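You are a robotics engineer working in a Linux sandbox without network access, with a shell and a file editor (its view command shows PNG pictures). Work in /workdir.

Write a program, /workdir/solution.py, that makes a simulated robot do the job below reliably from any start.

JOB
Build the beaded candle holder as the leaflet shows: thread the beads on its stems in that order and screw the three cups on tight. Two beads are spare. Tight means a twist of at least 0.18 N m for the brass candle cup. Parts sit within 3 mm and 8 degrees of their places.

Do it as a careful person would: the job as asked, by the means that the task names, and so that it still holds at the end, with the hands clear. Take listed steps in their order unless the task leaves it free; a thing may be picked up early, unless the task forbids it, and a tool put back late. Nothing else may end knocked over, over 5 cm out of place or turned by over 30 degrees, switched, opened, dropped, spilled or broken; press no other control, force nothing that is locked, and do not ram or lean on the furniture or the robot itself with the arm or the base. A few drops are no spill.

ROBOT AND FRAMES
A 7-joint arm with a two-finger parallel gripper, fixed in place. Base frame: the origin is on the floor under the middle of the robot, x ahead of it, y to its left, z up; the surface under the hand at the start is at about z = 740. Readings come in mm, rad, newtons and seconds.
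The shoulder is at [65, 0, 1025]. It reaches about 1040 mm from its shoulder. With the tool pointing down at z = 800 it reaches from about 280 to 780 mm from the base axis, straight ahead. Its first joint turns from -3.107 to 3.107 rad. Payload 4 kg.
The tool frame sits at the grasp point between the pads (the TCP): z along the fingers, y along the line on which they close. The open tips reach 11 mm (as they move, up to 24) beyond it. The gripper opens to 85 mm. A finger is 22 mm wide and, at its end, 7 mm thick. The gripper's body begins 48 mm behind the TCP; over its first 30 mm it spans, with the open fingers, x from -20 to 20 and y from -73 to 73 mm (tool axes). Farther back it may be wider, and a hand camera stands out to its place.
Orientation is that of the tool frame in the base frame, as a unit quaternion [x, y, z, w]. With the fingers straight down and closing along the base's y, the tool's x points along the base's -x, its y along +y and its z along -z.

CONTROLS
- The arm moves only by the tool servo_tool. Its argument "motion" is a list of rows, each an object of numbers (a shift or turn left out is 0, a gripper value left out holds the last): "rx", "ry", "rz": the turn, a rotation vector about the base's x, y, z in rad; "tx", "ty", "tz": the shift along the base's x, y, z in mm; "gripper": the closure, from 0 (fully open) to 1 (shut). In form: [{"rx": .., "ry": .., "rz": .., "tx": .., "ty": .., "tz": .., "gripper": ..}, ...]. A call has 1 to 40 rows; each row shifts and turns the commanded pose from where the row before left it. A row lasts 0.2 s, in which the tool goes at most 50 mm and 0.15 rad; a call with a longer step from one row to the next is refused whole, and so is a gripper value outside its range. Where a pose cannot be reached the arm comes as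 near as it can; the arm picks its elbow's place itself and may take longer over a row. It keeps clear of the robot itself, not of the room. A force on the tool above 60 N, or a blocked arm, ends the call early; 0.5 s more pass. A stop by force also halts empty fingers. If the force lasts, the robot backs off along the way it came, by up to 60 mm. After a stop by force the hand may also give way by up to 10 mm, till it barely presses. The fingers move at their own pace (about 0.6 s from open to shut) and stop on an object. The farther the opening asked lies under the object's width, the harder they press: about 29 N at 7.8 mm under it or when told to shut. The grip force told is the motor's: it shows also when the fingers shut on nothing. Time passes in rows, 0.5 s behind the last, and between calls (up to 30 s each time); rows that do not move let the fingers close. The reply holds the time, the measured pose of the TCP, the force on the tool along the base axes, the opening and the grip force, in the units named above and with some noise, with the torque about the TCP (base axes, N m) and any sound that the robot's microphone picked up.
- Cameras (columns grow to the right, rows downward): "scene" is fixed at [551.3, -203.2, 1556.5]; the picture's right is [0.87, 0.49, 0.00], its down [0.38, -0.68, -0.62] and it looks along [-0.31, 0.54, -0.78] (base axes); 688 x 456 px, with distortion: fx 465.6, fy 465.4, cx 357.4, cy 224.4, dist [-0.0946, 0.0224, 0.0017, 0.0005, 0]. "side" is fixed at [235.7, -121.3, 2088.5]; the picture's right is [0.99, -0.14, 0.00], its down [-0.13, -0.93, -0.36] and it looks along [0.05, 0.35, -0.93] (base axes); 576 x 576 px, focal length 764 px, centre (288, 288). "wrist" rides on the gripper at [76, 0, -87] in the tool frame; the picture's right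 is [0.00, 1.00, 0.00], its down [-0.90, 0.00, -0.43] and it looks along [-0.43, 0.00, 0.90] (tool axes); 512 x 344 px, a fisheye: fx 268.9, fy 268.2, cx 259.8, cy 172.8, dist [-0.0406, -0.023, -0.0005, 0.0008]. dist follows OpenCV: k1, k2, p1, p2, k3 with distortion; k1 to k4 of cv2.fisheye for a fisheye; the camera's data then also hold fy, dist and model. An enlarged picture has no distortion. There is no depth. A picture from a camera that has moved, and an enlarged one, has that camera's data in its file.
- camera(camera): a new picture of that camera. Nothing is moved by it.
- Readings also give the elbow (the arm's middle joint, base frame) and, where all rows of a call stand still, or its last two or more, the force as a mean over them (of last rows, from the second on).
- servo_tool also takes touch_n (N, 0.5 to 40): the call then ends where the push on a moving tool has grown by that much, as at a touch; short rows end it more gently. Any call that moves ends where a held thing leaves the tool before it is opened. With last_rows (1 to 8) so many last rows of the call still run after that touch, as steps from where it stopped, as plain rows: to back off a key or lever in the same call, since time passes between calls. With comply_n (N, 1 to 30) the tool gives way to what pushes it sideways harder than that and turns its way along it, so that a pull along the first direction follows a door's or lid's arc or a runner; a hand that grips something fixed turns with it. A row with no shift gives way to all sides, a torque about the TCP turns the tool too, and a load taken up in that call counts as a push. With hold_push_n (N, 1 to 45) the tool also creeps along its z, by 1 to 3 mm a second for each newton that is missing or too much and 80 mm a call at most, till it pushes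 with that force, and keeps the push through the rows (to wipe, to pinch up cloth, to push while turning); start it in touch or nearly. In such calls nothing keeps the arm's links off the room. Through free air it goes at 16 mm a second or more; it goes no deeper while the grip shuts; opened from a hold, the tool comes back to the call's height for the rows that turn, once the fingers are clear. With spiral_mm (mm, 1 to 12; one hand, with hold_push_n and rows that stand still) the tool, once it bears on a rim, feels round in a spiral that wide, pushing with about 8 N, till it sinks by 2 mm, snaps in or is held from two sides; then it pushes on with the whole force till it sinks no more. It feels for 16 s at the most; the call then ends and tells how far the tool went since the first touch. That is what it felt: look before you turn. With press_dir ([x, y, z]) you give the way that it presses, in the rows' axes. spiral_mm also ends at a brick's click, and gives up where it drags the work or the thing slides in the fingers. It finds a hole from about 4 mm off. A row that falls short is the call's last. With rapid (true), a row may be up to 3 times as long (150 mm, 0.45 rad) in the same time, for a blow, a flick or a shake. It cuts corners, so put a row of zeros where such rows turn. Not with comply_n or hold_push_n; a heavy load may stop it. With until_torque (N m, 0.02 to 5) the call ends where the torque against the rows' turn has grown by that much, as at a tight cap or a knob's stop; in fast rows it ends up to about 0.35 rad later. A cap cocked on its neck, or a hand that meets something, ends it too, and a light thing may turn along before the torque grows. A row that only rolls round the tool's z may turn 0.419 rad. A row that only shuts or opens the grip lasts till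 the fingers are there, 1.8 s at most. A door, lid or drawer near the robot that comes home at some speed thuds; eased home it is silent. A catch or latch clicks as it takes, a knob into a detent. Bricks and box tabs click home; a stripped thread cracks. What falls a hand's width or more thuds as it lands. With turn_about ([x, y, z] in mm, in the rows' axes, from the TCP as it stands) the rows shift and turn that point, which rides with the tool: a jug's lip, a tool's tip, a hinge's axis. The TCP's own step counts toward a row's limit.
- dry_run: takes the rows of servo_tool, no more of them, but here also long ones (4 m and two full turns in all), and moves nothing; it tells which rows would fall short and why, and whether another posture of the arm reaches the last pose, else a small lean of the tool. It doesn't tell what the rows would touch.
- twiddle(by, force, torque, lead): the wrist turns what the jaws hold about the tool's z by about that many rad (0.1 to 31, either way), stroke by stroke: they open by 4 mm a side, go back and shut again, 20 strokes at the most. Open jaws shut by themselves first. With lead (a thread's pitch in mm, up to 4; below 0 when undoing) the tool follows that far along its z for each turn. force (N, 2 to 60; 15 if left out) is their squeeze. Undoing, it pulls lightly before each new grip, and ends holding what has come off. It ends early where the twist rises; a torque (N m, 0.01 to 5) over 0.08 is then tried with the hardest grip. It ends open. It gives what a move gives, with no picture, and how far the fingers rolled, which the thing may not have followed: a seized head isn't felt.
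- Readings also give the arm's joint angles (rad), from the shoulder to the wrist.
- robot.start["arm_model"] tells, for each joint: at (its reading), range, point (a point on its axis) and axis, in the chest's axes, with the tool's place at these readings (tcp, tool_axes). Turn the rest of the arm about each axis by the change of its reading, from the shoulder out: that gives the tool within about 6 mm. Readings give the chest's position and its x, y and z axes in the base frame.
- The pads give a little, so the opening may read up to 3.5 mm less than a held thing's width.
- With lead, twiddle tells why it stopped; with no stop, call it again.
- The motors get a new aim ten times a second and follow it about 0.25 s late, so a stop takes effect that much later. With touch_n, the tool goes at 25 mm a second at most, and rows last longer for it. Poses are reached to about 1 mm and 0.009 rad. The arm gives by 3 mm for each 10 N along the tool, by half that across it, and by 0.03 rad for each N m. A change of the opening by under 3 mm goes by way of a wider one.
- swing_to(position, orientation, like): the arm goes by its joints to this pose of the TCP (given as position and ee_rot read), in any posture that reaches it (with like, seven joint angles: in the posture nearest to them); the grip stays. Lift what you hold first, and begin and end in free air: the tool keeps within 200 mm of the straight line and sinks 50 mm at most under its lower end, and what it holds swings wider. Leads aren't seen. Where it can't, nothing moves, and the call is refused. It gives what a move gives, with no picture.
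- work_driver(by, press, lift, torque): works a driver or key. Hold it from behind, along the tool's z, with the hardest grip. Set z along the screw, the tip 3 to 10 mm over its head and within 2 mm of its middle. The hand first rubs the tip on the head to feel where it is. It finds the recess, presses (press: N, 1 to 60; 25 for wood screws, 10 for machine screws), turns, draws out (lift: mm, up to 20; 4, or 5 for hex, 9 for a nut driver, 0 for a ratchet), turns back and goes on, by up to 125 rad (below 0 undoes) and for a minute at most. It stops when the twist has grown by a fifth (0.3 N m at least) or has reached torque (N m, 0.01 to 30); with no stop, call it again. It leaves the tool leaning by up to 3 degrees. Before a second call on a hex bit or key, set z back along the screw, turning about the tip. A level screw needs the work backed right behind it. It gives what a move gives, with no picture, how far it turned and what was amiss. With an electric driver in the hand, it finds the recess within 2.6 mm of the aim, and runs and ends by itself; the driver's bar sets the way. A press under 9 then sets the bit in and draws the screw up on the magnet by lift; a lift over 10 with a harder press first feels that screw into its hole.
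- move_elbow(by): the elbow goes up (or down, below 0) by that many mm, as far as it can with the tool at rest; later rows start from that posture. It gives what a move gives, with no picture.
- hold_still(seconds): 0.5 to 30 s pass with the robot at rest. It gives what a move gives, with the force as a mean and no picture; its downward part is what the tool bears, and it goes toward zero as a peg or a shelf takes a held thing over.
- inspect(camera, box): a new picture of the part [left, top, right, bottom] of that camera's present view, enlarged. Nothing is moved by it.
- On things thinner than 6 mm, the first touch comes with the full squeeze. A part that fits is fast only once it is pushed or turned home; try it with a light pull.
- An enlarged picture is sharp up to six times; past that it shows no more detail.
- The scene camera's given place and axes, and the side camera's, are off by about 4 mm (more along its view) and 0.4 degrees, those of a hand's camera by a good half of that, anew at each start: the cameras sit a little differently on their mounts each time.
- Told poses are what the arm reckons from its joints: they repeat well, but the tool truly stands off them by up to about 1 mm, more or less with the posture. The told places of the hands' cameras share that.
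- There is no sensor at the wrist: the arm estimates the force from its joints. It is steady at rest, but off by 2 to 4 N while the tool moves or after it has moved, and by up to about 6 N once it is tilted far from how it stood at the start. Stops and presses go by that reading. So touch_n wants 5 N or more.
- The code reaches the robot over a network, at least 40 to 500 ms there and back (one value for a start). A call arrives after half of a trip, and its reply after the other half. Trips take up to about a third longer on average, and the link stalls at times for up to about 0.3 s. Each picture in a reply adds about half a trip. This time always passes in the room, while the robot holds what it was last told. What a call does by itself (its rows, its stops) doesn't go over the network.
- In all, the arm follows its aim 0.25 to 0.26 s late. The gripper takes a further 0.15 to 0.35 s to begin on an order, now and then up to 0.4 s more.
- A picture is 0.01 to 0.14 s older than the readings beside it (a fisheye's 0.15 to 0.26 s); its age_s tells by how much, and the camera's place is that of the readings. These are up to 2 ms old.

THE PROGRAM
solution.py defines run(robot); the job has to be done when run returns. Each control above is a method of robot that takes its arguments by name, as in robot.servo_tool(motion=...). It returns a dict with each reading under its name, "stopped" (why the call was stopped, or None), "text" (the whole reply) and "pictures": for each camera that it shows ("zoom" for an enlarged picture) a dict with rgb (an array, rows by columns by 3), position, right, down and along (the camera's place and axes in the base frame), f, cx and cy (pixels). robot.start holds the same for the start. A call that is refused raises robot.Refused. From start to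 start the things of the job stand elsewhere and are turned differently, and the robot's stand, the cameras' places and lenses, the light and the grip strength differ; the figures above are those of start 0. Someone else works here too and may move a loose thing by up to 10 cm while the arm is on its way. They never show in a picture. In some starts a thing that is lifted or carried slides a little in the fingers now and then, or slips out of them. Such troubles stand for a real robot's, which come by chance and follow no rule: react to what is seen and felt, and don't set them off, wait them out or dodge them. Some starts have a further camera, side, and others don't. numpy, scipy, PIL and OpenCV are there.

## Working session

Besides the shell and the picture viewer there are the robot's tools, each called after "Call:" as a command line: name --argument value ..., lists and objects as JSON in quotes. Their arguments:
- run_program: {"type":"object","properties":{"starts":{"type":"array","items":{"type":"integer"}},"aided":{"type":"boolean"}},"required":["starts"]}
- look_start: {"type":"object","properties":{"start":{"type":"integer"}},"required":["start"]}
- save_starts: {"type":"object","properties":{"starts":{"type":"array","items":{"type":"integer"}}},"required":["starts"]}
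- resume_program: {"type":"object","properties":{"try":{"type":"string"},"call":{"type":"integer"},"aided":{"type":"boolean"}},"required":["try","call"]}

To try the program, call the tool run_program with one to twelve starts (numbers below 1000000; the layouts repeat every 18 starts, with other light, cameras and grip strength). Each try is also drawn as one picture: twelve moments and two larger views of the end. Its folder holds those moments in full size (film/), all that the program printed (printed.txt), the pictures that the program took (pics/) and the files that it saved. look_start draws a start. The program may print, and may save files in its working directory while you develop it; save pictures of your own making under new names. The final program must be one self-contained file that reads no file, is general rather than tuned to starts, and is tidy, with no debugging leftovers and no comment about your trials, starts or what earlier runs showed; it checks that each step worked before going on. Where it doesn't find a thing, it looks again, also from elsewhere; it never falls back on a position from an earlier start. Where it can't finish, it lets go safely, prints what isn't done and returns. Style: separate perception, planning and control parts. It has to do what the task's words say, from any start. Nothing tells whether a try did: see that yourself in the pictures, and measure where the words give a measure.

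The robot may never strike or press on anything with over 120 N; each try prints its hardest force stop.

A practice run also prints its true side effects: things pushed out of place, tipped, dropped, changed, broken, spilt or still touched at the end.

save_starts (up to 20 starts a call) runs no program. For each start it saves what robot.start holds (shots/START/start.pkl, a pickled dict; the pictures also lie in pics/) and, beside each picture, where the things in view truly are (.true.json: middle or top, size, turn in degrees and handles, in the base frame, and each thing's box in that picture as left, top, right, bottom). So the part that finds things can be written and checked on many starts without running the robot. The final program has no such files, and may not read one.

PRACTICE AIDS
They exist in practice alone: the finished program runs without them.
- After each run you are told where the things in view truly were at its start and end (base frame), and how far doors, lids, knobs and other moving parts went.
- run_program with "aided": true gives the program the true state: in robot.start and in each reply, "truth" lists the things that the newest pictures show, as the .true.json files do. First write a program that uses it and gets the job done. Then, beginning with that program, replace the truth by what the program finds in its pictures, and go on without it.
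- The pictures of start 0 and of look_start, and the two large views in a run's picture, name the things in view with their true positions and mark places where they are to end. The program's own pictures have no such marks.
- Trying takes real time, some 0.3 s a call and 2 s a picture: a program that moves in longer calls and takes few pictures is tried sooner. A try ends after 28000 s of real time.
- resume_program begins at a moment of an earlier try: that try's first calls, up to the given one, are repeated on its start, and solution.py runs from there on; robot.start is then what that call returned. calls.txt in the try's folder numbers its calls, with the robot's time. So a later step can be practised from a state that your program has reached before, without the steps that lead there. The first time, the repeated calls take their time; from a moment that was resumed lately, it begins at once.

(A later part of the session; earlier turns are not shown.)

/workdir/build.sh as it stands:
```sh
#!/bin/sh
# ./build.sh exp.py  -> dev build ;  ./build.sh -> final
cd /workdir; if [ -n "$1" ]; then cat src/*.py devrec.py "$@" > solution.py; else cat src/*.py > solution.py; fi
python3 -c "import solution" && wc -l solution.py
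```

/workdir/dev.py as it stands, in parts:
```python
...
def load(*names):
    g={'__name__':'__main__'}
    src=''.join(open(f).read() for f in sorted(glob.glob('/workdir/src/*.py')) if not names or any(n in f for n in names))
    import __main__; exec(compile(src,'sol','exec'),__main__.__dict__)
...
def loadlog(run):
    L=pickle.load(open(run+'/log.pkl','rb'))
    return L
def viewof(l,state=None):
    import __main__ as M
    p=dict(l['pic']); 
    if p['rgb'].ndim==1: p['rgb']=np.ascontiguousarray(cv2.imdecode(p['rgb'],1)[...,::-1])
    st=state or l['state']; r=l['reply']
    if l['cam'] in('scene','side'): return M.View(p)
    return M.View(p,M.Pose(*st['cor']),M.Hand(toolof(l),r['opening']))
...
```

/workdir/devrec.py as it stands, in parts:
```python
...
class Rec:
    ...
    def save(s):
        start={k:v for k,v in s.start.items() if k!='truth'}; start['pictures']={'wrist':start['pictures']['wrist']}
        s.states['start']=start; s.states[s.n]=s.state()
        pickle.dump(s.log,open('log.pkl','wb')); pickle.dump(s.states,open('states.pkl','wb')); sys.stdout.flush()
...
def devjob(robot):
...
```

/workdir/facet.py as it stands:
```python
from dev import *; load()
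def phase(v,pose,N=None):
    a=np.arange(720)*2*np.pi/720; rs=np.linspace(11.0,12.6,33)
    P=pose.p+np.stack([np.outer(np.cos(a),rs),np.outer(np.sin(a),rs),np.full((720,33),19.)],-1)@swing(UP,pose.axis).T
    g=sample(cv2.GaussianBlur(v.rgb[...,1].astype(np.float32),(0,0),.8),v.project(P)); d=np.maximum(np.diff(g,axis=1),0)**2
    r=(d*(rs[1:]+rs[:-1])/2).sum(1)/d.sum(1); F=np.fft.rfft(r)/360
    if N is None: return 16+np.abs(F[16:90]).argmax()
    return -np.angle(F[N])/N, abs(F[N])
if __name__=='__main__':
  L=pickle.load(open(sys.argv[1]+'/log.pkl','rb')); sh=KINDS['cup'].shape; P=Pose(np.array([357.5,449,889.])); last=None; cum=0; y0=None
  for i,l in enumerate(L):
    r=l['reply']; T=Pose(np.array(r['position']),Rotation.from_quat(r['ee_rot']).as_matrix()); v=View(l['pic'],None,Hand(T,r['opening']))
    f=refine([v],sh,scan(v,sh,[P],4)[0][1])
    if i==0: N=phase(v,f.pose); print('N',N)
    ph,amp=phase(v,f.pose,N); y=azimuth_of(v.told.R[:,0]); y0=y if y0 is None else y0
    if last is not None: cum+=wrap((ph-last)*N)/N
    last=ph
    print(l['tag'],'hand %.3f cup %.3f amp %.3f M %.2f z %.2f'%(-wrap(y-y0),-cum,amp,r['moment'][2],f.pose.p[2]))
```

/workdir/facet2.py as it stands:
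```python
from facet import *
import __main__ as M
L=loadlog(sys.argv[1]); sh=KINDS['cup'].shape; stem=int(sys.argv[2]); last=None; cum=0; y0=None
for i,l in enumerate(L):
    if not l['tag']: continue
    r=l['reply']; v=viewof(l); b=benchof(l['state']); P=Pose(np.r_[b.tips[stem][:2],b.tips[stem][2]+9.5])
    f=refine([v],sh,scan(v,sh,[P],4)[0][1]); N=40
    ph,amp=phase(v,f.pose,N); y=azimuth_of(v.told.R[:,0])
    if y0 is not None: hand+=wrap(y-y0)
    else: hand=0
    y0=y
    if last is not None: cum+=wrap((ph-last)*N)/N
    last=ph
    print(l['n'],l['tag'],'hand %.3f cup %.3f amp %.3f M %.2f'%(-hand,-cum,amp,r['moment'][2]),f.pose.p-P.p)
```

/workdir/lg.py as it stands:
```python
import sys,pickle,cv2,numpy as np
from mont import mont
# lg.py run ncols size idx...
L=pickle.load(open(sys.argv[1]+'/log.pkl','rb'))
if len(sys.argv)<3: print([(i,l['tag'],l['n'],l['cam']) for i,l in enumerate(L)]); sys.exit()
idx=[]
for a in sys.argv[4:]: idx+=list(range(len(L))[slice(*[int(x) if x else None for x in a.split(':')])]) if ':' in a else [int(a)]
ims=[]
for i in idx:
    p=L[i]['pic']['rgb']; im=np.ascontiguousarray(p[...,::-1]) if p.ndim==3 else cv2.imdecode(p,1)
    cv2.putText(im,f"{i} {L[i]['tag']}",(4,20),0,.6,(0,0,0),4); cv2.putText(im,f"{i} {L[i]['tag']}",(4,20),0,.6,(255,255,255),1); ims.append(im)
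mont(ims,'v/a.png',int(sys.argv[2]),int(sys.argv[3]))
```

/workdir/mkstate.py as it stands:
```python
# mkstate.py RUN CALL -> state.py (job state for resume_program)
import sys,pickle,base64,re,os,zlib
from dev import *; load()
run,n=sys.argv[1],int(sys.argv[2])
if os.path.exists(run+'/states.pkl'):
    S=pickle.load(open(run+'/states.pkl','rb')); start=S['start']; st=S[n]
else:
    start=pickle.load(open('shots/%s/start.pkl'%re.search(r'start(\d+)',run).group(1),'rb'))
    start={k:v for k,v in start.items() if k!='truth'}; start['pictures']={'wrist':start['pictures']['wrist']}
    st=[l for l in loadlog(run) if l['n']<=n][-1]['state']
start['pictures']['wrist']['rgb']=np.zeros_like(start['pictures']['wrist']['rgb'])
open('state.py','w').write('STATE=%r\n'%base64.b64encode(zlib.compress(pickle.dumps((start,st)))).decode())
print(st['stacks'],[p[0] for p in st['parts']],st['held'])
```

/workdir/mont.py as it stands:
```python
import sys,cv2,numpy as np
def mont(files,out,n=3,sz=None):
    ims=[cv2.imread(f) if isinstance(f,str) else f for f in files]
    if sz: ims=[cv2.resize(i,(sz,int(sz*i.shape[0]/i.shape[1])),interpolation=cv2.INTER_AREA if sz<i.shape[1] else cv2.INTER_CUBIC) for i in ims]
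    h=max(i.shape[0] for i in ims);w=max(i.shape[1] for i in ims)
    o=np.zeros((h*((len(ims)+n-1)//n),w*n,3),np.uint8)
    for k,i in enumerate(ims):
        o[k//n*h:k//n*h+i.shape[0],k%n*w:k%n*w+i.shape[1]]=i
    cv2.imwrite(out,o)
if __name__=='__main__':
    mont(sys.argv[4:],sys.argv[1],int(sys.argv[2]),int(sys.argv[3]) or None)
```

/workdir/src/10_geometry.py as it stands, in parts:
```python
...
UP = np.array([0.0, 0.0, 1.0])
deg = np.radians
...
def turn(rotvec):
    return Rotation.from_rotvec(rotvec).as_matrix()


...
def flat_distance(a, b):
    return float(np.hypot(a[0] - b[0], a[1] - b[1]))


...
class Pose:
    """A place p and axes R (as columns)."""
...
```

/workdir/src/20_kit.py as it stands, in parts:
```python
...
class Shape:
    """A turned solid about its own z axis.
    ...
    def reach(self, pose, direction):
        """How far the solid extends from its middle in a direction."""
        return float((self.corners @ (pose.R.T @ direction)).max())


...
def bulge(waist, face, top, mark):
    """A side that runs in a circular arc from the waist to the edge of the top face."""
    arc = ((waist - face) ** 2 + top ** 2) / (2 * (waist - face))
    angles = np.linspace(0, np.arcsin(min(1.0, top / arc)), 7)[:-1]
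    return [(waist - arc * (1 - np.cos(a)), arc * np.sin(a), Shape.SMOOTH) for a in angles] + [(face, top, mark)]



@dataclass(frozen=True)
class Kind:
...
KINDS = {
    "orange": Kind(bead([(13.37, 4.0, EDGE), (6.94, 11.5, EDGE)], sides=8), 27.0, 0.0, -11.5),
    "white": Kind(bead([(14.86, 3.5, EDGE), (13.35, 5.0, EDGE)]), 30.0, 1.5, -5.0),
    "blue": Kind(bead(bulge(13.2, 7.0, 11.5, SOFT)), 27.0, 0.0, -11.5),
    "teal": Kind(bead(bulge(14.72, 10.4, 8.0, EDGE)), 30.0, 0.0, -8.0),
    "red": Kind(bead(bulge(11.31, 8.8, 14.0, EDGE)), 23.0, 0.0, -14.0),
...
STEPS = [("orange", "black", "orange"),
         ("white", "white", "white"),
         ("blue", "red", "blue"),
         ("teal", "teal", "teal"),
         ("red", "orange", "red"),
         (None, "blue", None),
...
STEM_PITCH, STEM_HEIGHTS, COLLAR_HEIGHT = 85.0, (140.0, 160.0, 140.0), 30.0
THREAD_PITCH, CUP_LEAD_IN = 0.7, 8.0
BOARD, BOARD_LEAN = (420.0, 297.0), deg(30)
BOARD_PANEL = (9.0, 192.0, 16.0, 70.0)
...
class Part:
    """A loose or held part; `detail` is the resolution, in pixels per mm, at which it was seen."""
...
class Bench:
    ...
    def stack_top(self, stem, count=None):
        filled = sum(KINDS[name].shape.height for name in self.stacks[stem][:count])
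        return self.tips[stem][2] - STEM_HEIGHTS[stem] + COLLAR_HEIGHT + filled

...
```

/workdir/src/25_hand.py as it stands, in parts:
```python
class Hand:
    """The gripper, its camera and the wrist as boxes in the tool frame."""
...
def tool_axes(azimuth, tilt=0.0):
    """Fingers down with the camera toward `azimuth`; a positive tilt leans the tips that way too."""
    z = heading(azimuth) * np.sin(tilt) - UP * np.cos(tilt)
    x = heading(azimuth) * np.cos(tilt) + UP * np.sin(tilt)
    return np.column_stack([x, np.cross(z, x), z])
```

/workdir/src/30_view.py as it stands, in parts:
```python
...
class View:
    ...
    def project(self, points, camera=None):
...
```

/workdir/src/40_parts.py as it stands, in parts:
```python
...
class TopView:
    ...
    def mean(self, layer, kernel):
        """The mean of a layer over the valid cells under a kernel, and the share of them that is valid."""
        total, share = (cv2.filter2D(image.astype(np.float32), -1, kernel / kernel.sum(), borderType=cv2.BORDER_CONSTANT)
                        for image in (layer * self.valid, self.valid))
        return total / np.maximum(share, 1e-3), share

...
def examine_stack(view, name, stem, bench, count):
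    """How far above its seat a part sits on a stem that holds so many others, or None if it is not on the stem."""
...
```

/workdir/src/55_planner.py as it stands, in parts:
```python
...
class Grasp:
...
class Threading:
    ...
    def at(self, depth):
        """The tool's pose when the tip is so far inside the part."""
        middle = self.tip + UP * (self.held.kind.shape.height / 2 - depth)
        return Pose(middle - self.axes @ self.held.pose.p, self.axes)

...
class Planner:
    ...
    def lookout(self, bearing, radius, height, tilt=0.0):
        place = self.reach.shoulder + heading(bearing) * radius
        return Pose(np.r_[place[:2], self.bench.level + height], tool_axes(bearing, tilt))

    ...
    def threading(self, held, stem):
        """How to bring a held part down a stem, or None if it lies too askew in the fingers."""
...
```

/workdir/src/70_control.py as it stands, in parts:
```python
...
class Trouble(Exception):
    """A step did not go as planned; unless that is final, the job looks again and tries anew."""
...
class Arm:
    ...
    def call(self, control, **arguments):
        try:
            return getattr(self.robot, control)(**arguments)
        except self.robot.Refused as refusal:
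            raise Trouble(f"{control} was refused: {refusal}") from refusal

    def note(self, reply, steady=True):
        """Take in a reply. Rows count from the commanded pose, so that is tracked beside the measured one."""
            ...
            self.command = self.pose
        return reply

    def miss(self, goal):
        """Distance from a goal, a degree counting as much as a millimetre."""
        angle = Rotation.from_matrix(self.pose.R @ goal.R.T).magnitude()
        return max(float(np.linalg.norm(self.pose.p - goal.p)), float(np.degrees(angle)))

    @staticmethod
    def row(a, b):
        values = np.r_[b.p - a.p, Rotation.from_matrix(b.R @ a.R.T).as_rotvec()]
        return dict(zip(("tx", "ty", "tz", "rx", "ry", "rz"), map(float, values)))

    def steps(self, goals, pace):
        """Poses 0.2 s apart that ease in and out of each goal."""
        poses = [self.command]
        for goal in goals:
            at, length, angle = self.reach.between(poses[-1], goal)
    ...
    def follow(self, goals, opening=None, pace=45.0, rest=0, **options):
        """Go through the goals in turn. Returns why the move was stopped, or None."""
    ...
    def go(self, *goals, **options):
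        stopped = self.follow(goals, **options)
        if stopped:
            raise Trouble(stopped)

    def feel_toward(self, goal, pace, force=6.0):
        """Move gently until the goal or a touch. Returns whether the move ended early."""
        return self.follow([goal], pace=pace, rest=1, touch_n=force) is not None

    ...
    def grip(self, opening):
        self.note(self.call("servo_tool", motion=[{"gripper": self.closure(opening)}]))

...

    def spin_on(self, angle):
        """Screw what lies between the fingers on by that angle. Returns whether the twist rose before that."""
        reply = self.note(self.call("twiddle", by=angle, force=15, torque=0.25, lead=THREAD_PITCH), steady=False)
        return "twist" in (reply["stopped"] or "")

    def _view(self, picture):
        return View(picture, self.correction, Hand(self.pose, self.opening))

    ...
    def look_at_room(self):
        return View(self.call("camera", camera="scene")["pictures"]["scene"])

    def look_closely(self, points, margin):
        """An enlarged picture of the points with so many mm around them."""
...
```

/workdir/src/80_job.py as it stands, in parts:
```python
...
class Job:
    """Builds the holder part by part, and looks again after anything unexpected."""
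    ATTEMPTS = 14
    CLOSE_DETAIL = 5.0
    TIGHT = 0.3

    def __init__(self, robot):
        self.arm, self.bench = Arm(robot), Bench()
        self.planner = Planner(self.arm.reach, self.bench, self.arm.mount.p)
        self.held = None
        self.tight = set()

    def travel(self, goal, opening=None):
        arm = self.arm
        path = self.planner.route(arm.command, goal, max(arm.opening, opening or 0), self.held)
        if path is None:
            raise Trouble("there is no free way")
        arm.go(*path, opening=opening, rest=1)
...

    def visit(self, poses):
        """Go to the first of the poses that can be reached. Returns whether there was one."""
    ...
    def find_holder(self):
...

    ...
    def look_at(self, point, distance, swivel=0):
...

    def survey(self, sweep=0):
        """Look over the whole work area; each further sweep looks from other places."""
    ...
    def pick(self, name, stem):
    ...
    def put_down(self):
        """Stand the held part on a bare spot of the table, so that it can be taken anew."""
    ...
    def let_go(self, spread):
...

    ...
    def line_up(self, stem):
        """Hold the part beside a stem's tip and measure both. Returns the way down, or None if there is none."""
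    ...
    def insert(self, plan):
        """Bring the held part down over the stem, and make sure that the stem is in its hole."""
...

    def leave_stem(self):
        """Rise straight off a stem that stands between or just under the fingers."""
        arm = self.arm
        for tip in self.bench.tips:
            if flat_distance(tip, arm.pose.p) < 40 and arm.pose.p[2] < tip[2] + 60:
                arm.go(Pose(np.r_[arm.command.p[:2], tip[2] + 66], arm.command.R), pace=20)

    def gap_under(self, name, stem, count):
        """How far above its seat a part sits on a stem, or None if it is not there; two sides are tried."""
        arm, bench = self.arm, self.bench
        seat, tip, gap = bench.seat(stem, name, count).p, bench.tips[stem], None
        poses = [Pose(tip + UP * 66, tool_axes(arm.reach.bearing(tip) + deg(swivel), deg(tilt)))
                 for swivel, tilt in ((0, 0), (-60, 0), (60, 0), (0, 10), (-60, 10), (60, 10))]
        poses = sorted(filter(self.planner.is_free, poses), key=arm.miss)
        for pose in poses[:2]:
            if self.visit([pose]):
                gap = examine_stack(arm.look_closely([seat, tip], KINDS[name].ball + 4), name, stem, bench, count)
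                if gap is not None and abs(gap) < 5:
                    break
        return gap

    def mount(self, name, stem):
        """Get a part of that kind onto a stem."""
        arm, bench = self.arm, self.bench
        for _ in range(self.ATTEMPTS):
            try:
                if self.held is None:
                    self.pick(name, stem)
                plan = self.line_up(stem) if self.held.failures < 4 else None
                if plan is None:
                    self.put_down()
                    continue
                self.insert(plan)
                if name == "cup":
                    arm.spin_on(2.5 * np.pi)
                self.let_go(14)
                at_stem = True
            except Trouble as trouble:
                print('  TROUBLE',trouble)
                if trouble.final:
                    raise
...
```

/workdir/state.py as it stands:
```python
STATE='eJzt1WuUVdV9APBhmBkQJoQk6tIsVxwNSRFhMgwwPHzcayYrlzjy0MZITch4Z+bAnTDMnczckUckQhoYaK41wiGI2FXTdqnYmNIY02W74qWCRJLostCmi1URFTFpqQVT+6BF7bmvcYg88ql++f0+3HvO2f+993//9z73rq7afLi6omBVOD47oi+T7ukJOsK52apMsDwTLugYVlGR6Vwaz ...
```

```bash
cd /workdir && (sed -n 1,8p facet.py; tail -n +3 facet2.py) > f3.py && mv f3.py facet2.py && python3 facet2.py runs/027_start26 0; python3 lg.py runs/027_start26 4 380 0 2 3 20
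```

```text
4 tw hand 0.000 cup 0.000 amp 0.014 M -0.05 [0.02 0.5  1.52]
6 tw hand 3.088 cup -0.059 amp 0.022 M -0.13 [0.32 0.35 0.05]
8 tw hand 1.279 cup -0.056 amp 0.015 M 0.01 [ 0.58  0.91 -0.8 ]
17 firm hand -0.679 cup -0.055 amp 0.015 M -0.03 [-0.02  0.89 -0.49]
19 firm hand -0.625 cup -0.002 amp 0.015 M 0.13 [-0.13  1.08 -0.29]
21 firm hand -0.566 cup 0.056 amp 0.014 M 0.00 [-0.09  1.29 -0.35]
23 firm hand -0.504 cup 0.120 amp 0.014 M 0.28 [-0.02  0.79 -0.64]
25 firm hand -0.445 cup 0.178 amp 0.014 M 0.43 [ 0.2   1.11 -0.47]
27 firm hand -0.389 cup 0.232 amp 0.014 M 0.31 [-0.01  0.88 -0.49]
29 firm hand -0.328 cup 0.289 amp 0.015 M 0.36 [ 0.22  1.19 -0.49]
31 firm hand -0.269 cup 0.311 amp 0.014 M 0.48 [ 0.26  1.01 -0.31]
33 firm hand -0.209 cup 0.322 amp 0.014 M 0.34 [ 0.16  1.02 -0.67]
35 firm hand -0.143 cup 0.332 amp 0.014 M 0.39 [ 0.46  1.29 -0.14]
37 firm hand -0.083 cup 0.339 amp 0.014 M 0.39 [ 0.25  1.37 -0.03]
39 firm hand -0.022 cup 0.347 amp 0.014 M 0.29 [ 0.23  1.15 -0.34]
41 firm hand 0.031 cup 0.353 amp 0.014 M 0.44 [ 0.41  1.1  -0.33]
43 firm hand 0.091 cup 0.370 amp 0.014 M 0.56 [ 0.3   1.4  -0.11]
45 firm hand 0.149 cup 0.416 amp 0.014 M 0.50 [ 0.15  1.16 -0.52]
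47 firm hand 0.208 cup 0.453 amp 0.014 M 0.47 [ 0.44  1.19 -0.52]
49 firm hand 0.279 cup 0.468 amp 0.014 M 0.28 [ 0.45  1.05 -0.39]
51 firm hand 0.332 cup 0.477 amp 0.014 M 0.33 [ 0.34  1.08 -0.64]
53 firm hand 0.399 cup 0.483 amp 0.014 M 0.28 [ 0.28  1.32 -0.25]
55 firm hand 0.453 cup 0.490 amp 0.014 M 0.21 [ 0.58  1.08 -0.48]
57 firm hand 0.518 cup 0.496 amp 0.014 M 0.26 [ 0.46  1.08 -0.62]
59 firm hand 0.577 cup 0.501 amp 0.014 M 0.42 [ 0.49  1.19 -0.39]
61 firm hand 0.639 cup 0.515 amp 0.014 M 0.42 [ 0.33  0.79 -0.13]
63 firm hand 0.696 cup 0.525 amp 0.014 M 0.25 [ 0.6   1.04 -0.19]
65 firm hand 0.757 cup 0.533 amp 0.014 M 0.34 [ 0.56  0.93 -0.35]
67 firm hand 0.815 cup 0.541 amp 0.014 M 0.35 [ 0.45  1.13 -0.3 ]
69 firm hand 0.879 cup 0.550 amp 0.014 M 0.33 [ 0.74  0.93 -0.46]
71 firm hand 0.944 cup 0.550 amp 0.015 M 0.29 [ 0.54  1.08 -0.59]
73 firm hand 0.999 cup 0.554 amp 0.014 M 0.32 [ 0.31  0.81 -0.67]
75 firm hand 1.061 cup 0.565 amp 0.014 M 0.36 [ 0.64  0.83 -0.77]
77 firm hand 1.114 cup 0.574 amp 0.014 M 0.61 [ 0.83  0.83 -0.27]
79 firm hand 1.178 cup 0.589 amp 0.014 M 0.32 [ 0.33  1.03 -0.7 ]
81 firm hand 1.238 cup 0.594 amp 0.014 M 0.29 [ 0.65  0.93 -0.38]
83 firm hand 1.302 cup 0.600 amp 0.014 M 0.34 [ 0.67  0.87 -0.42]
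85 firm hand 1.362 cup 0.605 amp 0.014 M 0.26 [ 0.39  0.83 -0.57]
87 firm hand 1.419 cup 0.608 amp 0.014 M 0.25 [ 0.61  0.69 -0.54]
89 firm hand 1.480 cup 0.614 amp 0.014 M 0.30 [ 0.59  0.65 -0.36]
91 open hand 1.491 cup 0.616 amp 0.014 M -0.06 [ 0.21  0.87 -0.49]
```

View /workdir/v/a.png

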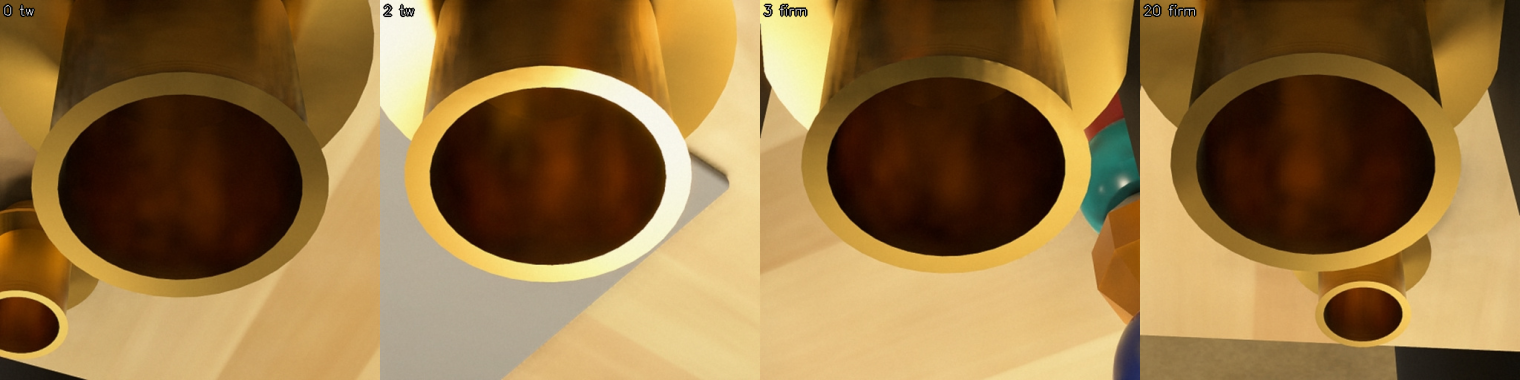

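```bash
cd /workdir && python3 - <<'EOF'
import re
p='src/70_control.py'; s=open(p).read()
old=s[s.index('    def spin_on(self, angle):'):s.index('    def _view(self, picture):')]
new='''    def pause(self):
        self.note(self.call("hold_still", seconds=0.5), steady=False)

    def roll(self, angle):
        """Turn the tool about the upright. Returns the twist that it then feels against screwing on."""
        count = max(3, int(abs(angle) / 0.3) + 1)
        return self.note(self.call("servo_tool", motion=[{"rz": angle / count}] * count), steady=False)["moment"][2]

    def spin(self, angle):
        """Screw what stands between the fingers on by that angle, or back, and end open with the wrist centred.

        Returns how far the fingers rolled, and whether the twist rose before that.
        """
        lead = float(np.sign(angle) * THREAD_PITCH)
        reply = self.note(self.call("twiddle", by=angle, force=15, torque=0.25, lead=lead), steady=False)
        if reply["grasp_force"] < 5:
            self.roll(-reply["joint angles"][6])
        return float(np.sign(angle) * abs(reply.get("fingers rolled", angle))), "twist" in (reply["stopped"] or "")

    def wrench(self, aim):
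        """Turn on with the hardest grip until the twist reaches the aim or the pads slip. Returns the twist.

        Single readings scatter and hold the wrist's own friction, so they are averaged and set against a free turn.
        """
        opening, twists = self.opening, []
        self.roll(1.2)
        idle = np.mean([self.roll(-0.08) for _ in range(7)])
        self.grip(0.0)
        while len(twists) < 18 and (len(twists) < 8 or np.mean(twists[-6:]) < aim):
            twists.append(self.roll(-0.08) - idle)
        print('   wrench idle %.2f'%idle,np.array(twists),self.opening,self.reply['grasp_force'])
        self.grip(opening)
        return float(max(np.mean(twists[-6:]), np.mean(twists[-12:])))

'''
s=s.replace(old,new); open(p,'w').write(s)

p='src/20_kit.py'; s=open(p).read()
s=s.replace('''THREAD_PITCH, CUP_LEAD_IN = 0.7, 8.0
''','''THREAD_PITCH, THREAD_TURN, CUP_LEAD_IN, TIGHT = 0.7, 25.0, 8.0, 0.18
''')
s=s.replace('''    return [(waist - arc * (1 - np.cos(a)), arc * np.sin(a), Shape.SMOOTH) for a in angles] + [(face, top, mark)]



''','''    return [(waist - arc * (1 - np.cos(a)), arc * np.sin(a), Shape.SMOOTH) for a in angles] + [(face, top, mark)]


''')
open(p,'w').write(s)

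p='src/55_planner.py'; s=open(p).read()
s=s.replace('''    @staticmethod
    def _landing(held):''','''    def dish_grasp(self, stem):
        """The pads on the rim of a cup's dish, where they have the longest lever."""
        cup = self.bench.seat(stem, "cup", len(self.bench.stacks[stem]) - 1).p
        width = 2 * KINDS["cup"].shape.radius
        return Grasp(Pose(cup + UP * (Hand.tip(width) - 11.2), tool_axes(self.reach.bearing(cup))), width, width + 16)

    @staticmethod
    def _landing(held):''')
open(p,'w').write(s)

p='src/80_job.py'; s=open(p).read()
s=s.replace('''    CLOSE_DETAIL = 5.0
    TIGHT = 0.3
''','''    CLOSE_DETAIL = 5.0
    CATCH_TURN = 2.5 * np.pi
    STUCK_GAP = 9.0
''')
old=s[s.index('    def leave_stem(self):'):]
new='''    def leave_stem(self):
        """Rise straight off a stem that stands between or just under the fingers."""
        arm = self.arm
        for tip, _ in itertools.product(self.bench.tips, range(3)):
            if flat_distance(tip, arm.pose.p) < 40 and arm.pose.p[2] < tip[2] + 60:
                arm.follow([Pose(np.r_[arm.command.p[:2], tip[2] + 66], arm.command.R)], pace=20)

    def gap_under(self, name, stem, count, sides=2):
        """How far above its seat a part sits on a stem, or None if it is not to be seen there."""
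        arm, bench = self.arm, self.bench
        seat, tip, gaps = bench.seat(stem, name, count).p, bench.tips[stem], []
        poses = [Pose(tip + UP * 66, tool_axes(arm.reach.bearing(tip) + deg(swivel), deg(tilt)))
                 for swivel, tilt in ((0, 0), (-60, 0), (60, 0), (-110, 10), (110, 10), (25, 15))]
        for pose in sorted(filter(self.planner.is_free, poses), key=arm.miss)[:sides]:
            if self.visit([pose]):
                gap = examine_stack(arm.look_closely([seat, tip], KINDS[name].ball + 4), name, stem, bench, count)
                gaps += [] if gap is None else [gap]
                if gaps and abs(gaps[-1]) < 6:
                    break
        return min(gaps, key=abs, default=None)

    def ease_down(self, name, stem, gap):
        """Take a part that hangs on its stem, and draw it down as far as the hand may go."""
        arm, bench, kind = self.arm, self.bench, KINDS[name]
        inside = Pose(UP * (Hand.tip(kind.width) - 10 + kind.hold), turn([np.pi, 0, 0]))
        plan = self.planner.threading(Part(name, inside), stem)
        depth = bench.tips[stem][2] - bench.stack_top(stem) - gap
        if plan and depth < plan.depth:
            self.travel(plan.at(-25), kind.width + 14)
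            if not arm.feel_toward(plan.at(depth), 5.0):
                arm.grip(0.0)
                arm.feel_toward(plan.at(plan.depth), 2.5, 8.0)
                arm.grip(kind.width + 14)
            self.leave_stem()

    def settle(self, name, stem, threaded):
        """Whether a part that left the fingers at a stem now rests on its stack, and not on the table."""
        bench, count = self.bench, len(self.bench.stacks[stem])
        self.leave_stem()
        gap = self.gap_under(name, stem, count)
        if gap is None:
            known = list(bench.parts)
            for swivel in (50, -50):
                self.look_at(bench.holder.p, 330, swivel)
            if any(part.name == name and part not in known for part in bench.parts):
                return False
            gap = self.gap_under(name, stem, count, sides=5)
        if gap is not None and gap > self.STUCK_GAP:
            with contextlib.suppress(Trouble):
                self.ease_down(name, stem, gap)
            if (self.gap_under(name, stem, count, sides=5) or 0.0) > self.STUCK_GAP:
                raise Trouble(f"the {name} part hangs high on its stem", final=True)
        print('  settled',name,stem,gap,'t',self.arm.reply['time'])
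        return gap is not None or threaded

    def recover(self, stem):
        """Get clear after a mishap. Returns whether the held part was lost close to the stem."""
        arm = self.arm
        arm.pause()
        place = arm.pose.p
        self.leave_stem()
        if self.held is None:
            return False
        if arm.opening > 7:
            self.held.failures += 1
            return False
        self.let_go(14)
        self.look_at(np.r_[place[:2], self.bench.level], 330)
        return flat_distance(place, self.bench.tips[stem]) < 60

    def mount(self, name, stem):
        """Get a part of that kind onto a stem."""
        for _ in range(self.ATTEMPTS):
            threaded = False
            try:
                if self.held is None:
                    self.pick(name, stem)
                plan = self.line_up(stem) if self.held.failures < 4 else None
                if plan is None:
                    self.put_down()
                    continue
                self.insert(plan)
                if name == "cup":
                    self.arm.spin(self.CATCH_TURN)
                self.let_go(14)
                threaded = True
            except Trouble as trouble:
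                print('  TROUBLE',trouble)
                if trouble.final:
                    raise
                if not self.recover(stem):
                    continue
            if self.settle(name, stem, threaded):
                self.bench.stacks[stem].append(name)
                return
        raise Trouble(f"the {name} part does not go on its stem")

    def screw_down(self, stem):
        """Run a cup down its thread by the dish and wrench it. Returns the twist reached, or 0 if it jammed early."""
        arm, grasp = self.arm, self.planner.dish_grasp(stem)
        self.travel(grasp.hover, grasp.opening)
        if arm.feel_toward(grasp.pose, 5.0):
            raise Trouble("a finger met the cup")
        for _ in range(3):
            rolled, rose = arm.spin(4 * np.pi)
            self.turned[stem] += rolled
            if rose:
                break
        twist = arm.wrench(TIGHT + 0.12)
        print('   twist %.2f turned %.1f'%(twist,self.turned[stem]))
        if twist > TIGHT and self.turned[stem] < THREAD_TURN / 2:
            self.turned[stem] += arm.spin(-self.turned[stem])[0]
            arm.grip(grasp.opening)
            return 0.0
        return twist

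    def tighten(self, stem):
        for _ in range(5):
            with contextlib.suppress(Trouble):
                if self.screw_down(stem) > TIGHT + 0.04:
                    self.tight.add(stem)
            self.leave_stem()
            if stem in self.tight:
                return

    # ---- The whole ----

    def build(self):
        self.find_holder()
        self.survey()
        for step, stem in itertools.product(STEPS, (0, 2, 1)):
            if step[stem]:
                print('==',step[stem],stem,'call',self.arm.robot.n)
                self.mount(step[stem], stem)
            if step[stem] == "cup":
                self.tighten(stem)

    def withdraw(self):
        """Put down what is still held, and take the hand well clear of the work."""
        arm = self.arm
        for _ in range(4):
            self.leave_stem()
            if self.held and arm.opening > 7:
                with contextlib.suppress(Trouble):
                    self.put_down()
        bearing = arm.reach.bearing(arm.pose.p)
        self.visit(self.planner.lookout(bearing, radius, 320) for radius in (430, 480, 530))

    def left_to_do(self):
        lines = []
        for stem, side in enumerate(("left", "middle", "right")):
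            missing = [step[stem] for step in STEPS if step[stem]][len(self.bench.stacks[stem]):]
            if missing:
                lines.append(f"the {side} stem lacks: {', '.join(missing)}")
            elif stem not in self.tight:
                lines.append(f"the {side} cup is not known to be tight")
        return lines


def run(robot):
    job = Job(robot)
    try:
        job.build()
    except Trouble as trouble:
        print(f"Cannot go on: {trouble}.")
    job.withdraw()
    left = job.left_to_do()
    print(f"Not done: {'; '.join(left)}." if left else "The candle holder is built and its cups are tight.")
'''
s=s.replace(old,new)
s=s.replace('''        self.tight = set()
''','''        self.turned, self.tight = [self.CATCH_TURN] * 3, set()
''')
open(p,'w').write(s)
EOF
cat > exp.py <<'EOF'
def run(robot):
    j,robot=devjob(robot)
    try:
        try:
            if STATE:
                done=[0,0,0]
                for step,stem in itertools.product(STEPS,(0,2,1)):
                    if not step[stem]: continue
                    done[stem]+=1
                    if done[stem]>len(j.bench.stacks[stem]):
                        print('==',step[stem],stem,'call',robot.n); j.mount(step[stem],stem)
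                    if step[stem]=='cup' and stem not in j.tight: j.tighten(stem)
            else: j.build()
        except Trouble as t: print('CANNOT GO ON',t)
        j.withdraw(); print('LEFT',j.left_to_do(),'parts',[(p.name,p.pose.p) for p in j.bench.parts])
        if j.bench.holder is not None:
            robot.tag='end'; v=j.arm.look_at_room(); uv=v.project(j.bench.holder.p+UP*90).astype(int)
            robot.inspect(camera='scene',box=[int(x) for x in np.clip([uv[0]-90,uv[1]-75,uv[0]+90,uv[1]+75],0,[688,456,688,456])])
    except Exception: traceback.print_exc(file=sys.stdout)
    robot.save()
EOF
./build.sh state.py exp.py
```

```text
1902 solution.py
```

Call:
resume_program --try "runs/025_start26" --call 349

```text
start 26: the program ran to its end; ended at 646 s after 30 calls; force stops 1, the hardest at 62 N; side effects: candle cup2 is still touched; picture: runs/028_start26/film.png
truly, at the start (base frame, mm): orange bicone bead middle [472.0, 281.0, 756.0], turned 162.0 degrees; white disc bead middle [312.0, 394.0, 745.0], turned -15.0 degrees; blue round bead middle [227.0, 509.0, 751.0], turned 2.0 degrees; teal wheel bead middle [-33.0, 763.0, 748.0], turned 83.0 degrees; red barrel bead middle [410.0, 203.0, 754.0], turned 178.0 degrees; black drum bead middle [273.0, 759.0, 750.0], turned -36.0 degrees; white disc bead middle [725.0, 420.0, 745.0], turned 151.0 degrees; red barrel bead middle [257.0, 458.0, 754.0], turned 16.0 degrees; teal wheel bead middle [390.0, 340.0, 748.0], turned 115.0 degrees; orange bicone bead middle [224.0, 791.0, 751.0], turned -113.0 degrees; blue round bead middle [142.0, 474.0, 751.0], turned 38.0 degrees; orange bicone bead middle [503.0, 211.0, 756.0], turned 23.0 degrees; white disc bead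 middle [690.0, 182.0, 745.0], turned -128.0 degrees; blue round bead middle [281.0, 311.0, 751.0], turned 42.0 degrees; teal wheel bead middle [585.0, 457.0, 748.0], turned -37.0 degrees; red barrel bead middle [627.0, 254.0, 759.0], turned -62.0 degrees
truly, at the end (base frame, mm): orange bicone bead middle [428.0, 449.0, 781.0], turned 165.0 degrees; white disc bead middle [428.0, 449.0, 798.0], turned -31.0 degrees; blue round bead middle [428.0, 449.0, 814.0], turned -9.0 degrees; teal wheel bead middle [368.0, 509.0, 836.0], turned 31.0 degrees; red barrel bead middle [428.0, 449.0, 856.0], turned -168.0 degrees; black drum bead middle [368.0, 509.0, 780.0], turned -62.0 degrees; white disc bead middle [367.0, 509.0, 795.0], turned -141.0 degrees; red barrel bead middle [367.0, 509.0, 814.0], turned -14.0 degrees; teal wheel bead middle [428.0, 449.0, 834.0], turned 114.0 degrees; orange bicone bead middle [368.0, 509.0, 855.0], turned -155.0 degrees; blue round bead middle [308.0, 569.0, 814.0], turned -11.0 degrees; orange bicone bead middle [307.0, 570.0, 781.0], turned 40.0 degrees; white disc bead middle [308.0, 569.0, 798.0], turned -104.0 degrees; blue round bead middle [368.0, 509.0, 878.0], turned 32.0 degrees; teal wheel bead middle [308.0, 569.0, 834.0], turned -33.0 degrees; red barrel bead middle [308.0, 569.0, 856.0], turned -39.0 degrees
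```

```bash
cd /workdir && cat runs/028_start26/log.txt | cut -c1-400; tail -n 32 runs/028_start26/calls.txt
```

```text
== cup 0 call 1
   loose cup [497.55 524.98 759.42] tilt 0 sup 0.77 hole 0.00 share 1.00 height 0.3
   grasp cost 0.1 tilt 0 swivel -0
   grip 28.1 20.0 [-0.04  0.27  0.04]
   held [ 0.03  0.21 24.01] [ 0.00  0.00 -1.00] moved 0.6 0deg sup 0.82 hole 0.00 share 0.77
  TROUBLE the arm fell short
  TROUBLE the arm fell short
  TROUBLE the arm fell short
   [16 servo_tool t=630.8] stopped in row 9: the force on the tool passed its limit at 62 N (the readings are from after the stop); the commanded pose is now the measured one | None | [300.9, 563.5, 949.4] [-0.3, 0.2, 1.1] 28.1 
  TROUBLE stopped in row 9: the force on the tool passed its limit at 62 N (the readings are from after the stop); the commanded pose is now the measured one
  TROUBLE there is no room to put the part down
  TROUBLE there is no room to put the part down
  TROUBLE there is no room to put the part down
  TROUBLE there is no room to put the part down
  TROUBLE there is no room to put the part down
  TROUBLE there is no room to put the part down
  TROUBLE there is no room to put the part down
  TROUBLE there is no room to put the part down
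  TROUBLE there is no room to put the part down
  TROUBLE there is no room to put the part down
CANNOT GO ON the cup part does not go on its stem
LEFT ['the left stem lacks: cup', 'the middle stem lacks: cup', 'the right stem lacks: cup'] parts [('pink', array([147.64, 751.86, 749.50])), ('cup', array([201.57, 416.63, 760.50])), ('green', array([136.66, 576.83, 753.00])), ('black', array([347.21, 170.49, 751.50]))]
348 601.0 s servo_tool
349 601.1 s inspect
350 602.4 s hold_still
351 605.7 s servo_tool
352 605.8 s camera
353 606.3 s inspect
354 607.6 s servo_tool
355 610.9 s servo_tool
356 612.7 s servo_tool
357 614.4 s servo_tool
358 614.5 s inspect
359 618.6 s servo_tool
360 619.8 s hold_still
361 622.2 s servo_tool
362 623.4 s hold_still
363 627.2 s servo_tool
364 628.4 s hold_still
365 630.8 s servo_tool
366 631.9 s hold_still
367 633.1 s hold_still
368 634.3 s hold_still
369 635.5 s hold_still
370 636.6 s hold_still
371 637.8 s hold_still
372 638.9 s hold_still
373 640.1 s hold_still
374 641.2 s hold_still
375 642.4 s hold_still
376 643.6 s hold_still
377 645.9 s servo_tool
378 646.0 s camera
379 646.3 s inspect
```

View /workdir/runs/028_start26/film.png

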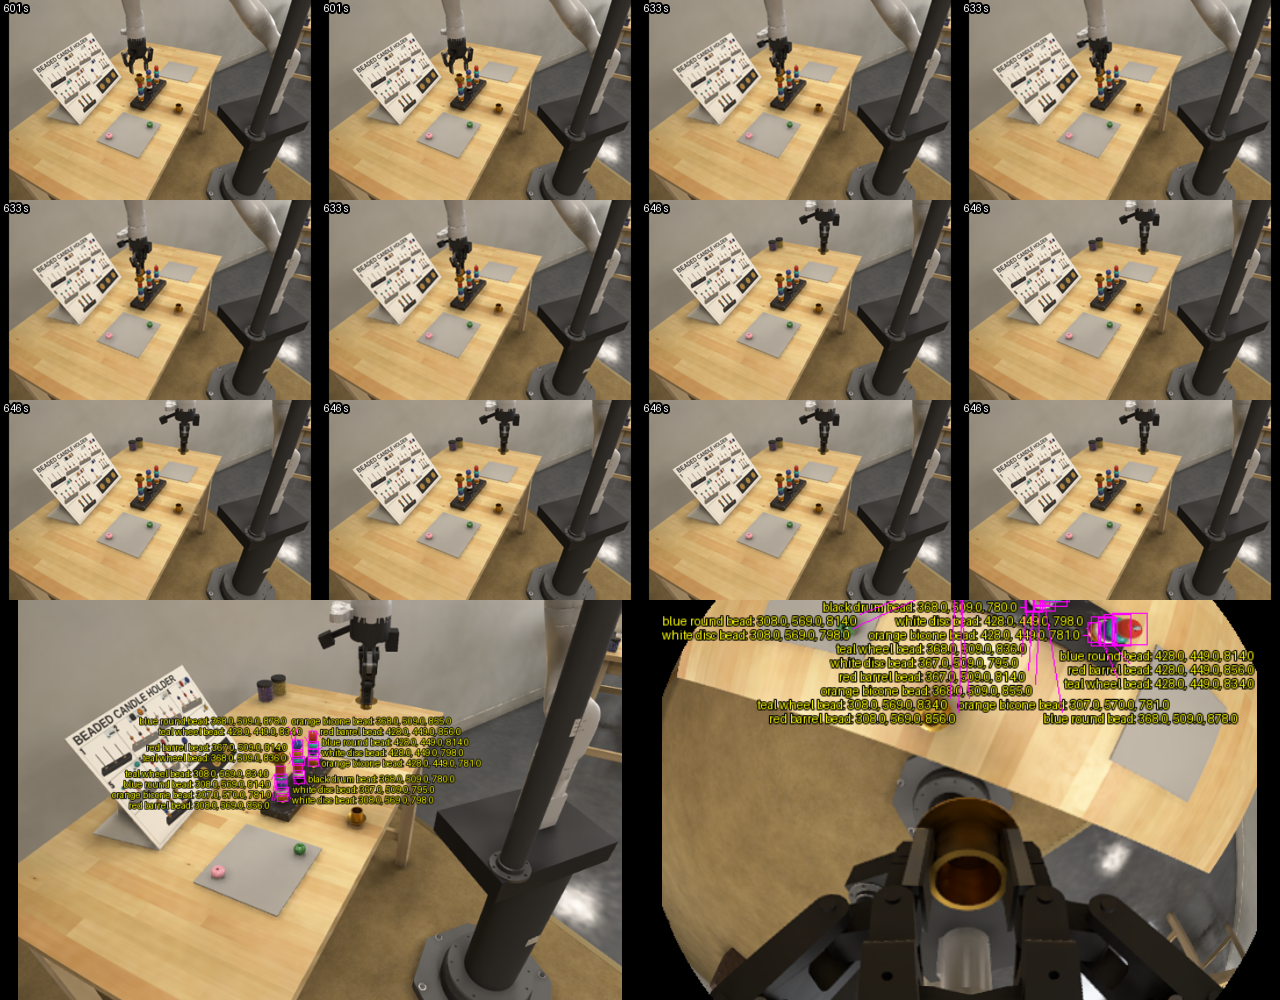

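```bash
cd /workdir && python3 - <<'EOF'
p='mkstate.py'; s=open(p).read()
s=s.replace("start['pictures']['wrist']['rgb']=","if len(sys.argv)>3: exec(sys.argv[3])\nstart['pictures']['wrist']['rgb']=")
open(p,'w').write(s)
EOF
python3 mkstate.py runs/025_start26 349 "st['stacks'][0].append('cup')" && ./build.sh state.py exp.py
cat > t13.py <<'EOF'
from dev import *; load()
L=loadlog('runs/025_start26')
prev=0
for i,l in enumerate(L):
    n=sum(p[0]=='black' and abs(p[1][0][0]-347)<20 and abs(p[1][0][1]-170)<20 for p in l['state']['parts'])
    if n!=prev:
        print(i,l['n'],n); 
        v=viewof(L[i-1]); im=np.ascontiguousarray(v.rgb[...,::-1]); cv2.circle(im,tuple(v.project(np.array([347.2,170.5,751.5])).astype(int).tolist()),14,(0,0,255),1); cv2.imwrite('v/a.png',cv2.resize(im,None,fx=2,fy=2))
    prev=n
EOF
python3 t13.py
```

```text
[['orange', 'white', 'blue', 'teal', 'red', 'cup'], ['black', 'white', 'red', 'teal', 'orange', 'blue'], ['orange', 'white', 'blue', 'teal', 'red']] ['pink', 'cup', 'green', 'cup', 'black'] None
1902 solution.py
100 280 1
```

Call:
resume_program --try "runs/025_start26" --call 349

```text
start 26: the program ran to its end; ended at 1093 s after 122 calls; force stops 0; side effects: none; picture: runs/029_start26/film.png
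truly, at the start (base frame, mm): orange bicone bead middle [472.0, 281.0, 756.0], turned 162.0 degrees; white disc bead middle [312.0, 394.0, 745.0], turned -15.0 degrees; blue round bead middle [227.0, 509.0, 751.0], turned 2.0 degrees; teal wheel bead middle [-33.0, 763.0, 748.0], turned 83.0 degrees; red barrel bead middle [410.0, 203.0, 754.0], turned 178.0 degrees; black drum bead middle [273.0, 759.0, 750.0], turned -36.0 degrees; white disc bead middle [725.0, 420.0, 745.0], turned 151.0 degrees; red barrel bead middle [257.0, 458.0, 754.0], turned 16.0 degrees; teal wheel bead middle [390.0, 340.0, 748.0], turned 115.0 degrees; orange bicone bead middle [224.0, 791.0, 751.0], turned -113.0 degrees; blue round bead middle [142.0, 474.0, 751.0], turned 38.0 degrees; orange bicone bead middle [503.0, 211.0, 756.0], turned 23.0 degrees; white disc bead middle [690.0, 182.0, 745.0], turned -128.0 degrees; blue round bead middle [281.0, 311.0, 751.0], turned 42.0 degrees; teal wheel bead middle [585.0, 457.0, 748.0], turned -37.0 degrees; red barrel bead middle [627.0, 254.0, 759.0], turned -62.0 degrees
truly, at the end (base frame, mm): orange bicone bead middle [428.0, 449.0, 781.0], turned 165.0 degrees; white disc bead middle [428.0, 449.0, 798.0], turned -32.0 degrees; blue round bead middle [428.0, 449.0, 814.0], turned -10.0 degrees; teal wheel bead middle [368.0, 509.0, 836.0], turned 30.0 degrees; red barrel bead middle [428.0, 449.0, 856.0], turned -169.0 degrees; black drum bead middle [368.0, 509.0, 780.0], turned -62.0 degrees; white disc bead middle [367.0, 509.0, 795.0], turned -141.0 degrees; red barrel bead middle [368.0, 509.0, 814.0], turned -15.0 degrees; teal wheel bead middle [428.0, 449.0, 834.0], turned 113.0 degrees; orange bicone bead middle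 [368.0, 509.0, 855.0], turned -155.0 degrees; blue round bead middle [308.0, 569.0, 814.0], turned -12.0 degrees; orange bicone bead middle [307.0, 570.0, 781.0], turned 40.0 degrees; white disc bead middle [308.0, 569.0, 798.0], turned -105.0 degrees; blue round bead middle [368.0, 509.0, 878.0], turned 31.0 degrees; teal wheel bead middle [308.0, 569.0, 834.0], turned -35.0 degrees; red barrel bead middle [308.0, 570.0, 856.0], turned -42.0 degrees
```

View /workdir/v/a.png

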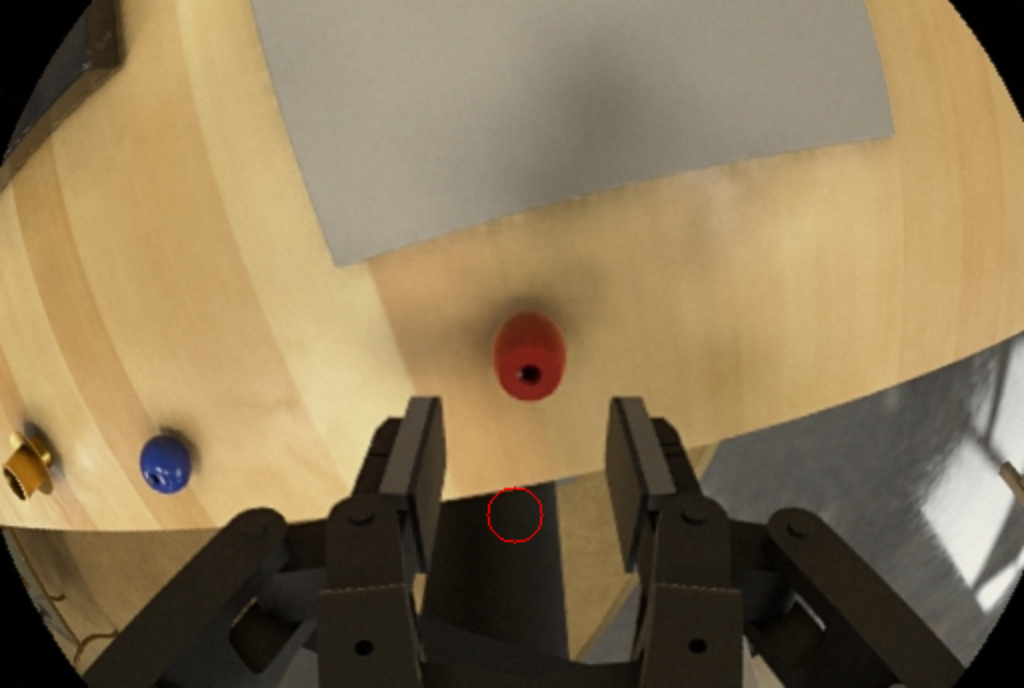

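```bash
cd /workdir && cat runs/029_start26/log.txt | cut -c1-300; python3 lg.py runs/029_start26 1 900 -1
```

```text
   [4 twiddle t=659.5] None | None | [307.5, 569.8, 898.7] [0.0, 1.1, 0.6] 67.2 12.566
   [6 twiddle t=694.0] the twist at the wrist rose to the torque asked for | None | [307.4, 569.6, 898.3] [-0.3, 0.2, 1.0] 68.0 5.096
   wrench idle 0.01 [0.32 0.33 0.44 0.38 0.48 0.33 0.47 0.36] 45.6 20.1
   twist 0.41 turned 25.5
== cup 2 call 26
   elbow 30
   loose cup [497.55 525.13 759.40] tilt 0 sup 0.75 hole 0.00 share 1.00 height 0.3
   grasp cost 0.1 tilt 0 swivel -0
   grip 28.1 20.0 [-0.36  0.10 -0.16]
   held [ 0.28  0.25 23.35] [-0.00 -0.00 -1.00] moved 0.3 0deg sup 0.84 hole 0.00 share 0.78
   held [ 0.25  0.29 23.57] [-0.00  0.00 -1.00] moved 0.2 0deg sup 0.79 hole 0.00 share 0.77
   tip [-0.13  0.18 -0.00] sup 0.58 share 1.00 tilt 0 depth 10
   [39 servo_tool t=744.3] stopped in row 7: the force on the tool changed by as much as was asked; the commanded pose now lies on the row's line, as far along as the tool got | None | [427.3, 448.8, 914.9] [0.3, 0.6, 0.7] 28.1 
   held [ 0.42  0.17 23.34] [ 0.00 -0.00 -1.00] moved 0.3 0deg sup 0.83 hole 0.00 share 0.80
   inserted depth 7.4 of 10.0 [-0.11  0.33] lean 0.4 [0.3, 0.6, 0.7]
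   [41 twiddle t=779.2] None | None | [427.6, 449.6, 914.6] [-0.8, -0.1, 0.0] 42.4 7.854
   elbow 70
   stack cup [-0.30  0.28  2.05] along 0.2 sup 0.83 hole 0.00
  settled cup 2 2.045058064493038 t 787.1
   [50 twiddle t=843.0] None | None | [427.8, 449.0, 897.4] [0.4, 0.2, 2.5] 67.6 12.566
   [52 twiddle t=877.0] the twist at the wrist rose to the torque asked for | None | [428.0, 449.3, 898.1] [1.1, -0.1, -0.4] 67.6 4.992
   wrench idle -0.10 [0.31 0.45 0.38 0.39 0.24 0.36 0.61 0.66] 45.6 19.8
   twist 0.44 turned 25.4
== cup 1 call 72
   elbow 95
   loose cup [194.86 420.03 759.20] tilt 0 sup 0.79 hole 0.00 share 1.00 height 0.1
   grasp cost 0.2 tilt 0 swivel -0
   grip 27.1 19.7 [ 0.25  0.56 -0.34]
   held [-0.64  0.45 23.18] [ 0.01  0.00 -1.00] moved 0.5 0deg sup 0.82 hole 0.00 share 0.74
   held [-0.82  0.53 23.65] [ 0.01  0.00 -1.00] moved 0.5 0deg sup 0.79 hole 0.00 share 0.74
   tip [-0.04 -0.03  0.00] sup 0.58 share 1.00 tilt 0 depth 10
   [85 servo_tool t=926.3] stopped in row 9: the force on the tool changed by as much as was asked; the commanded pose now lies on the row's line, as far along as the tool got | None | [367.9, 509.3, 934.5] [-0.3, 0.2, 2.1] 27.1 
   held [-0.56  0.22 23.14] [ 0.02  0.00 -1.00] moved 0.6 0deg sup 0.82 hole 0.00 share 0.75
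   inserted depth 7.6 of 10.0 [-0.02  0.27] lean 0.4 [-0.3, 0.2, 2.1]
   [87 twiddle t=960.8] None | None | [367.9, 509.0, 933.6] [-0.9, -0.9, -0.7] 41.5 7.854
   elbow 32
   stack cup [0.04 0.10 1.41] along 0.5 sup 0.84 hole 0.00
  settled cup 1 1.4128074066309069 t 968.1
   [96 twiddle t=1023.7] None | None | [367.4, 509.2, 918.7] [0.3, 0.4, 1.6] 67.2 12.566
   [98 twiddle t=1060.4] the twist at the wrist rose to the torque asked for | None | [367.3, 509.8, 917.8] [-0.6, -0.4, -0.2] 68.0 5.253
   wrench idle -0.10 [0.44 0.31 0.37 0.30 0.38 0.39 0.41 0.34] 45.1 18.9
   twist 0.37 turned 25.7
   elbow 28
LEFT [] parts [('pink', array([147.64, 751.86, 749.50])), ('green', array([136.66, 576.83, 753.00])), ('black', array([347.21, 170.49, 751.50]))]
```

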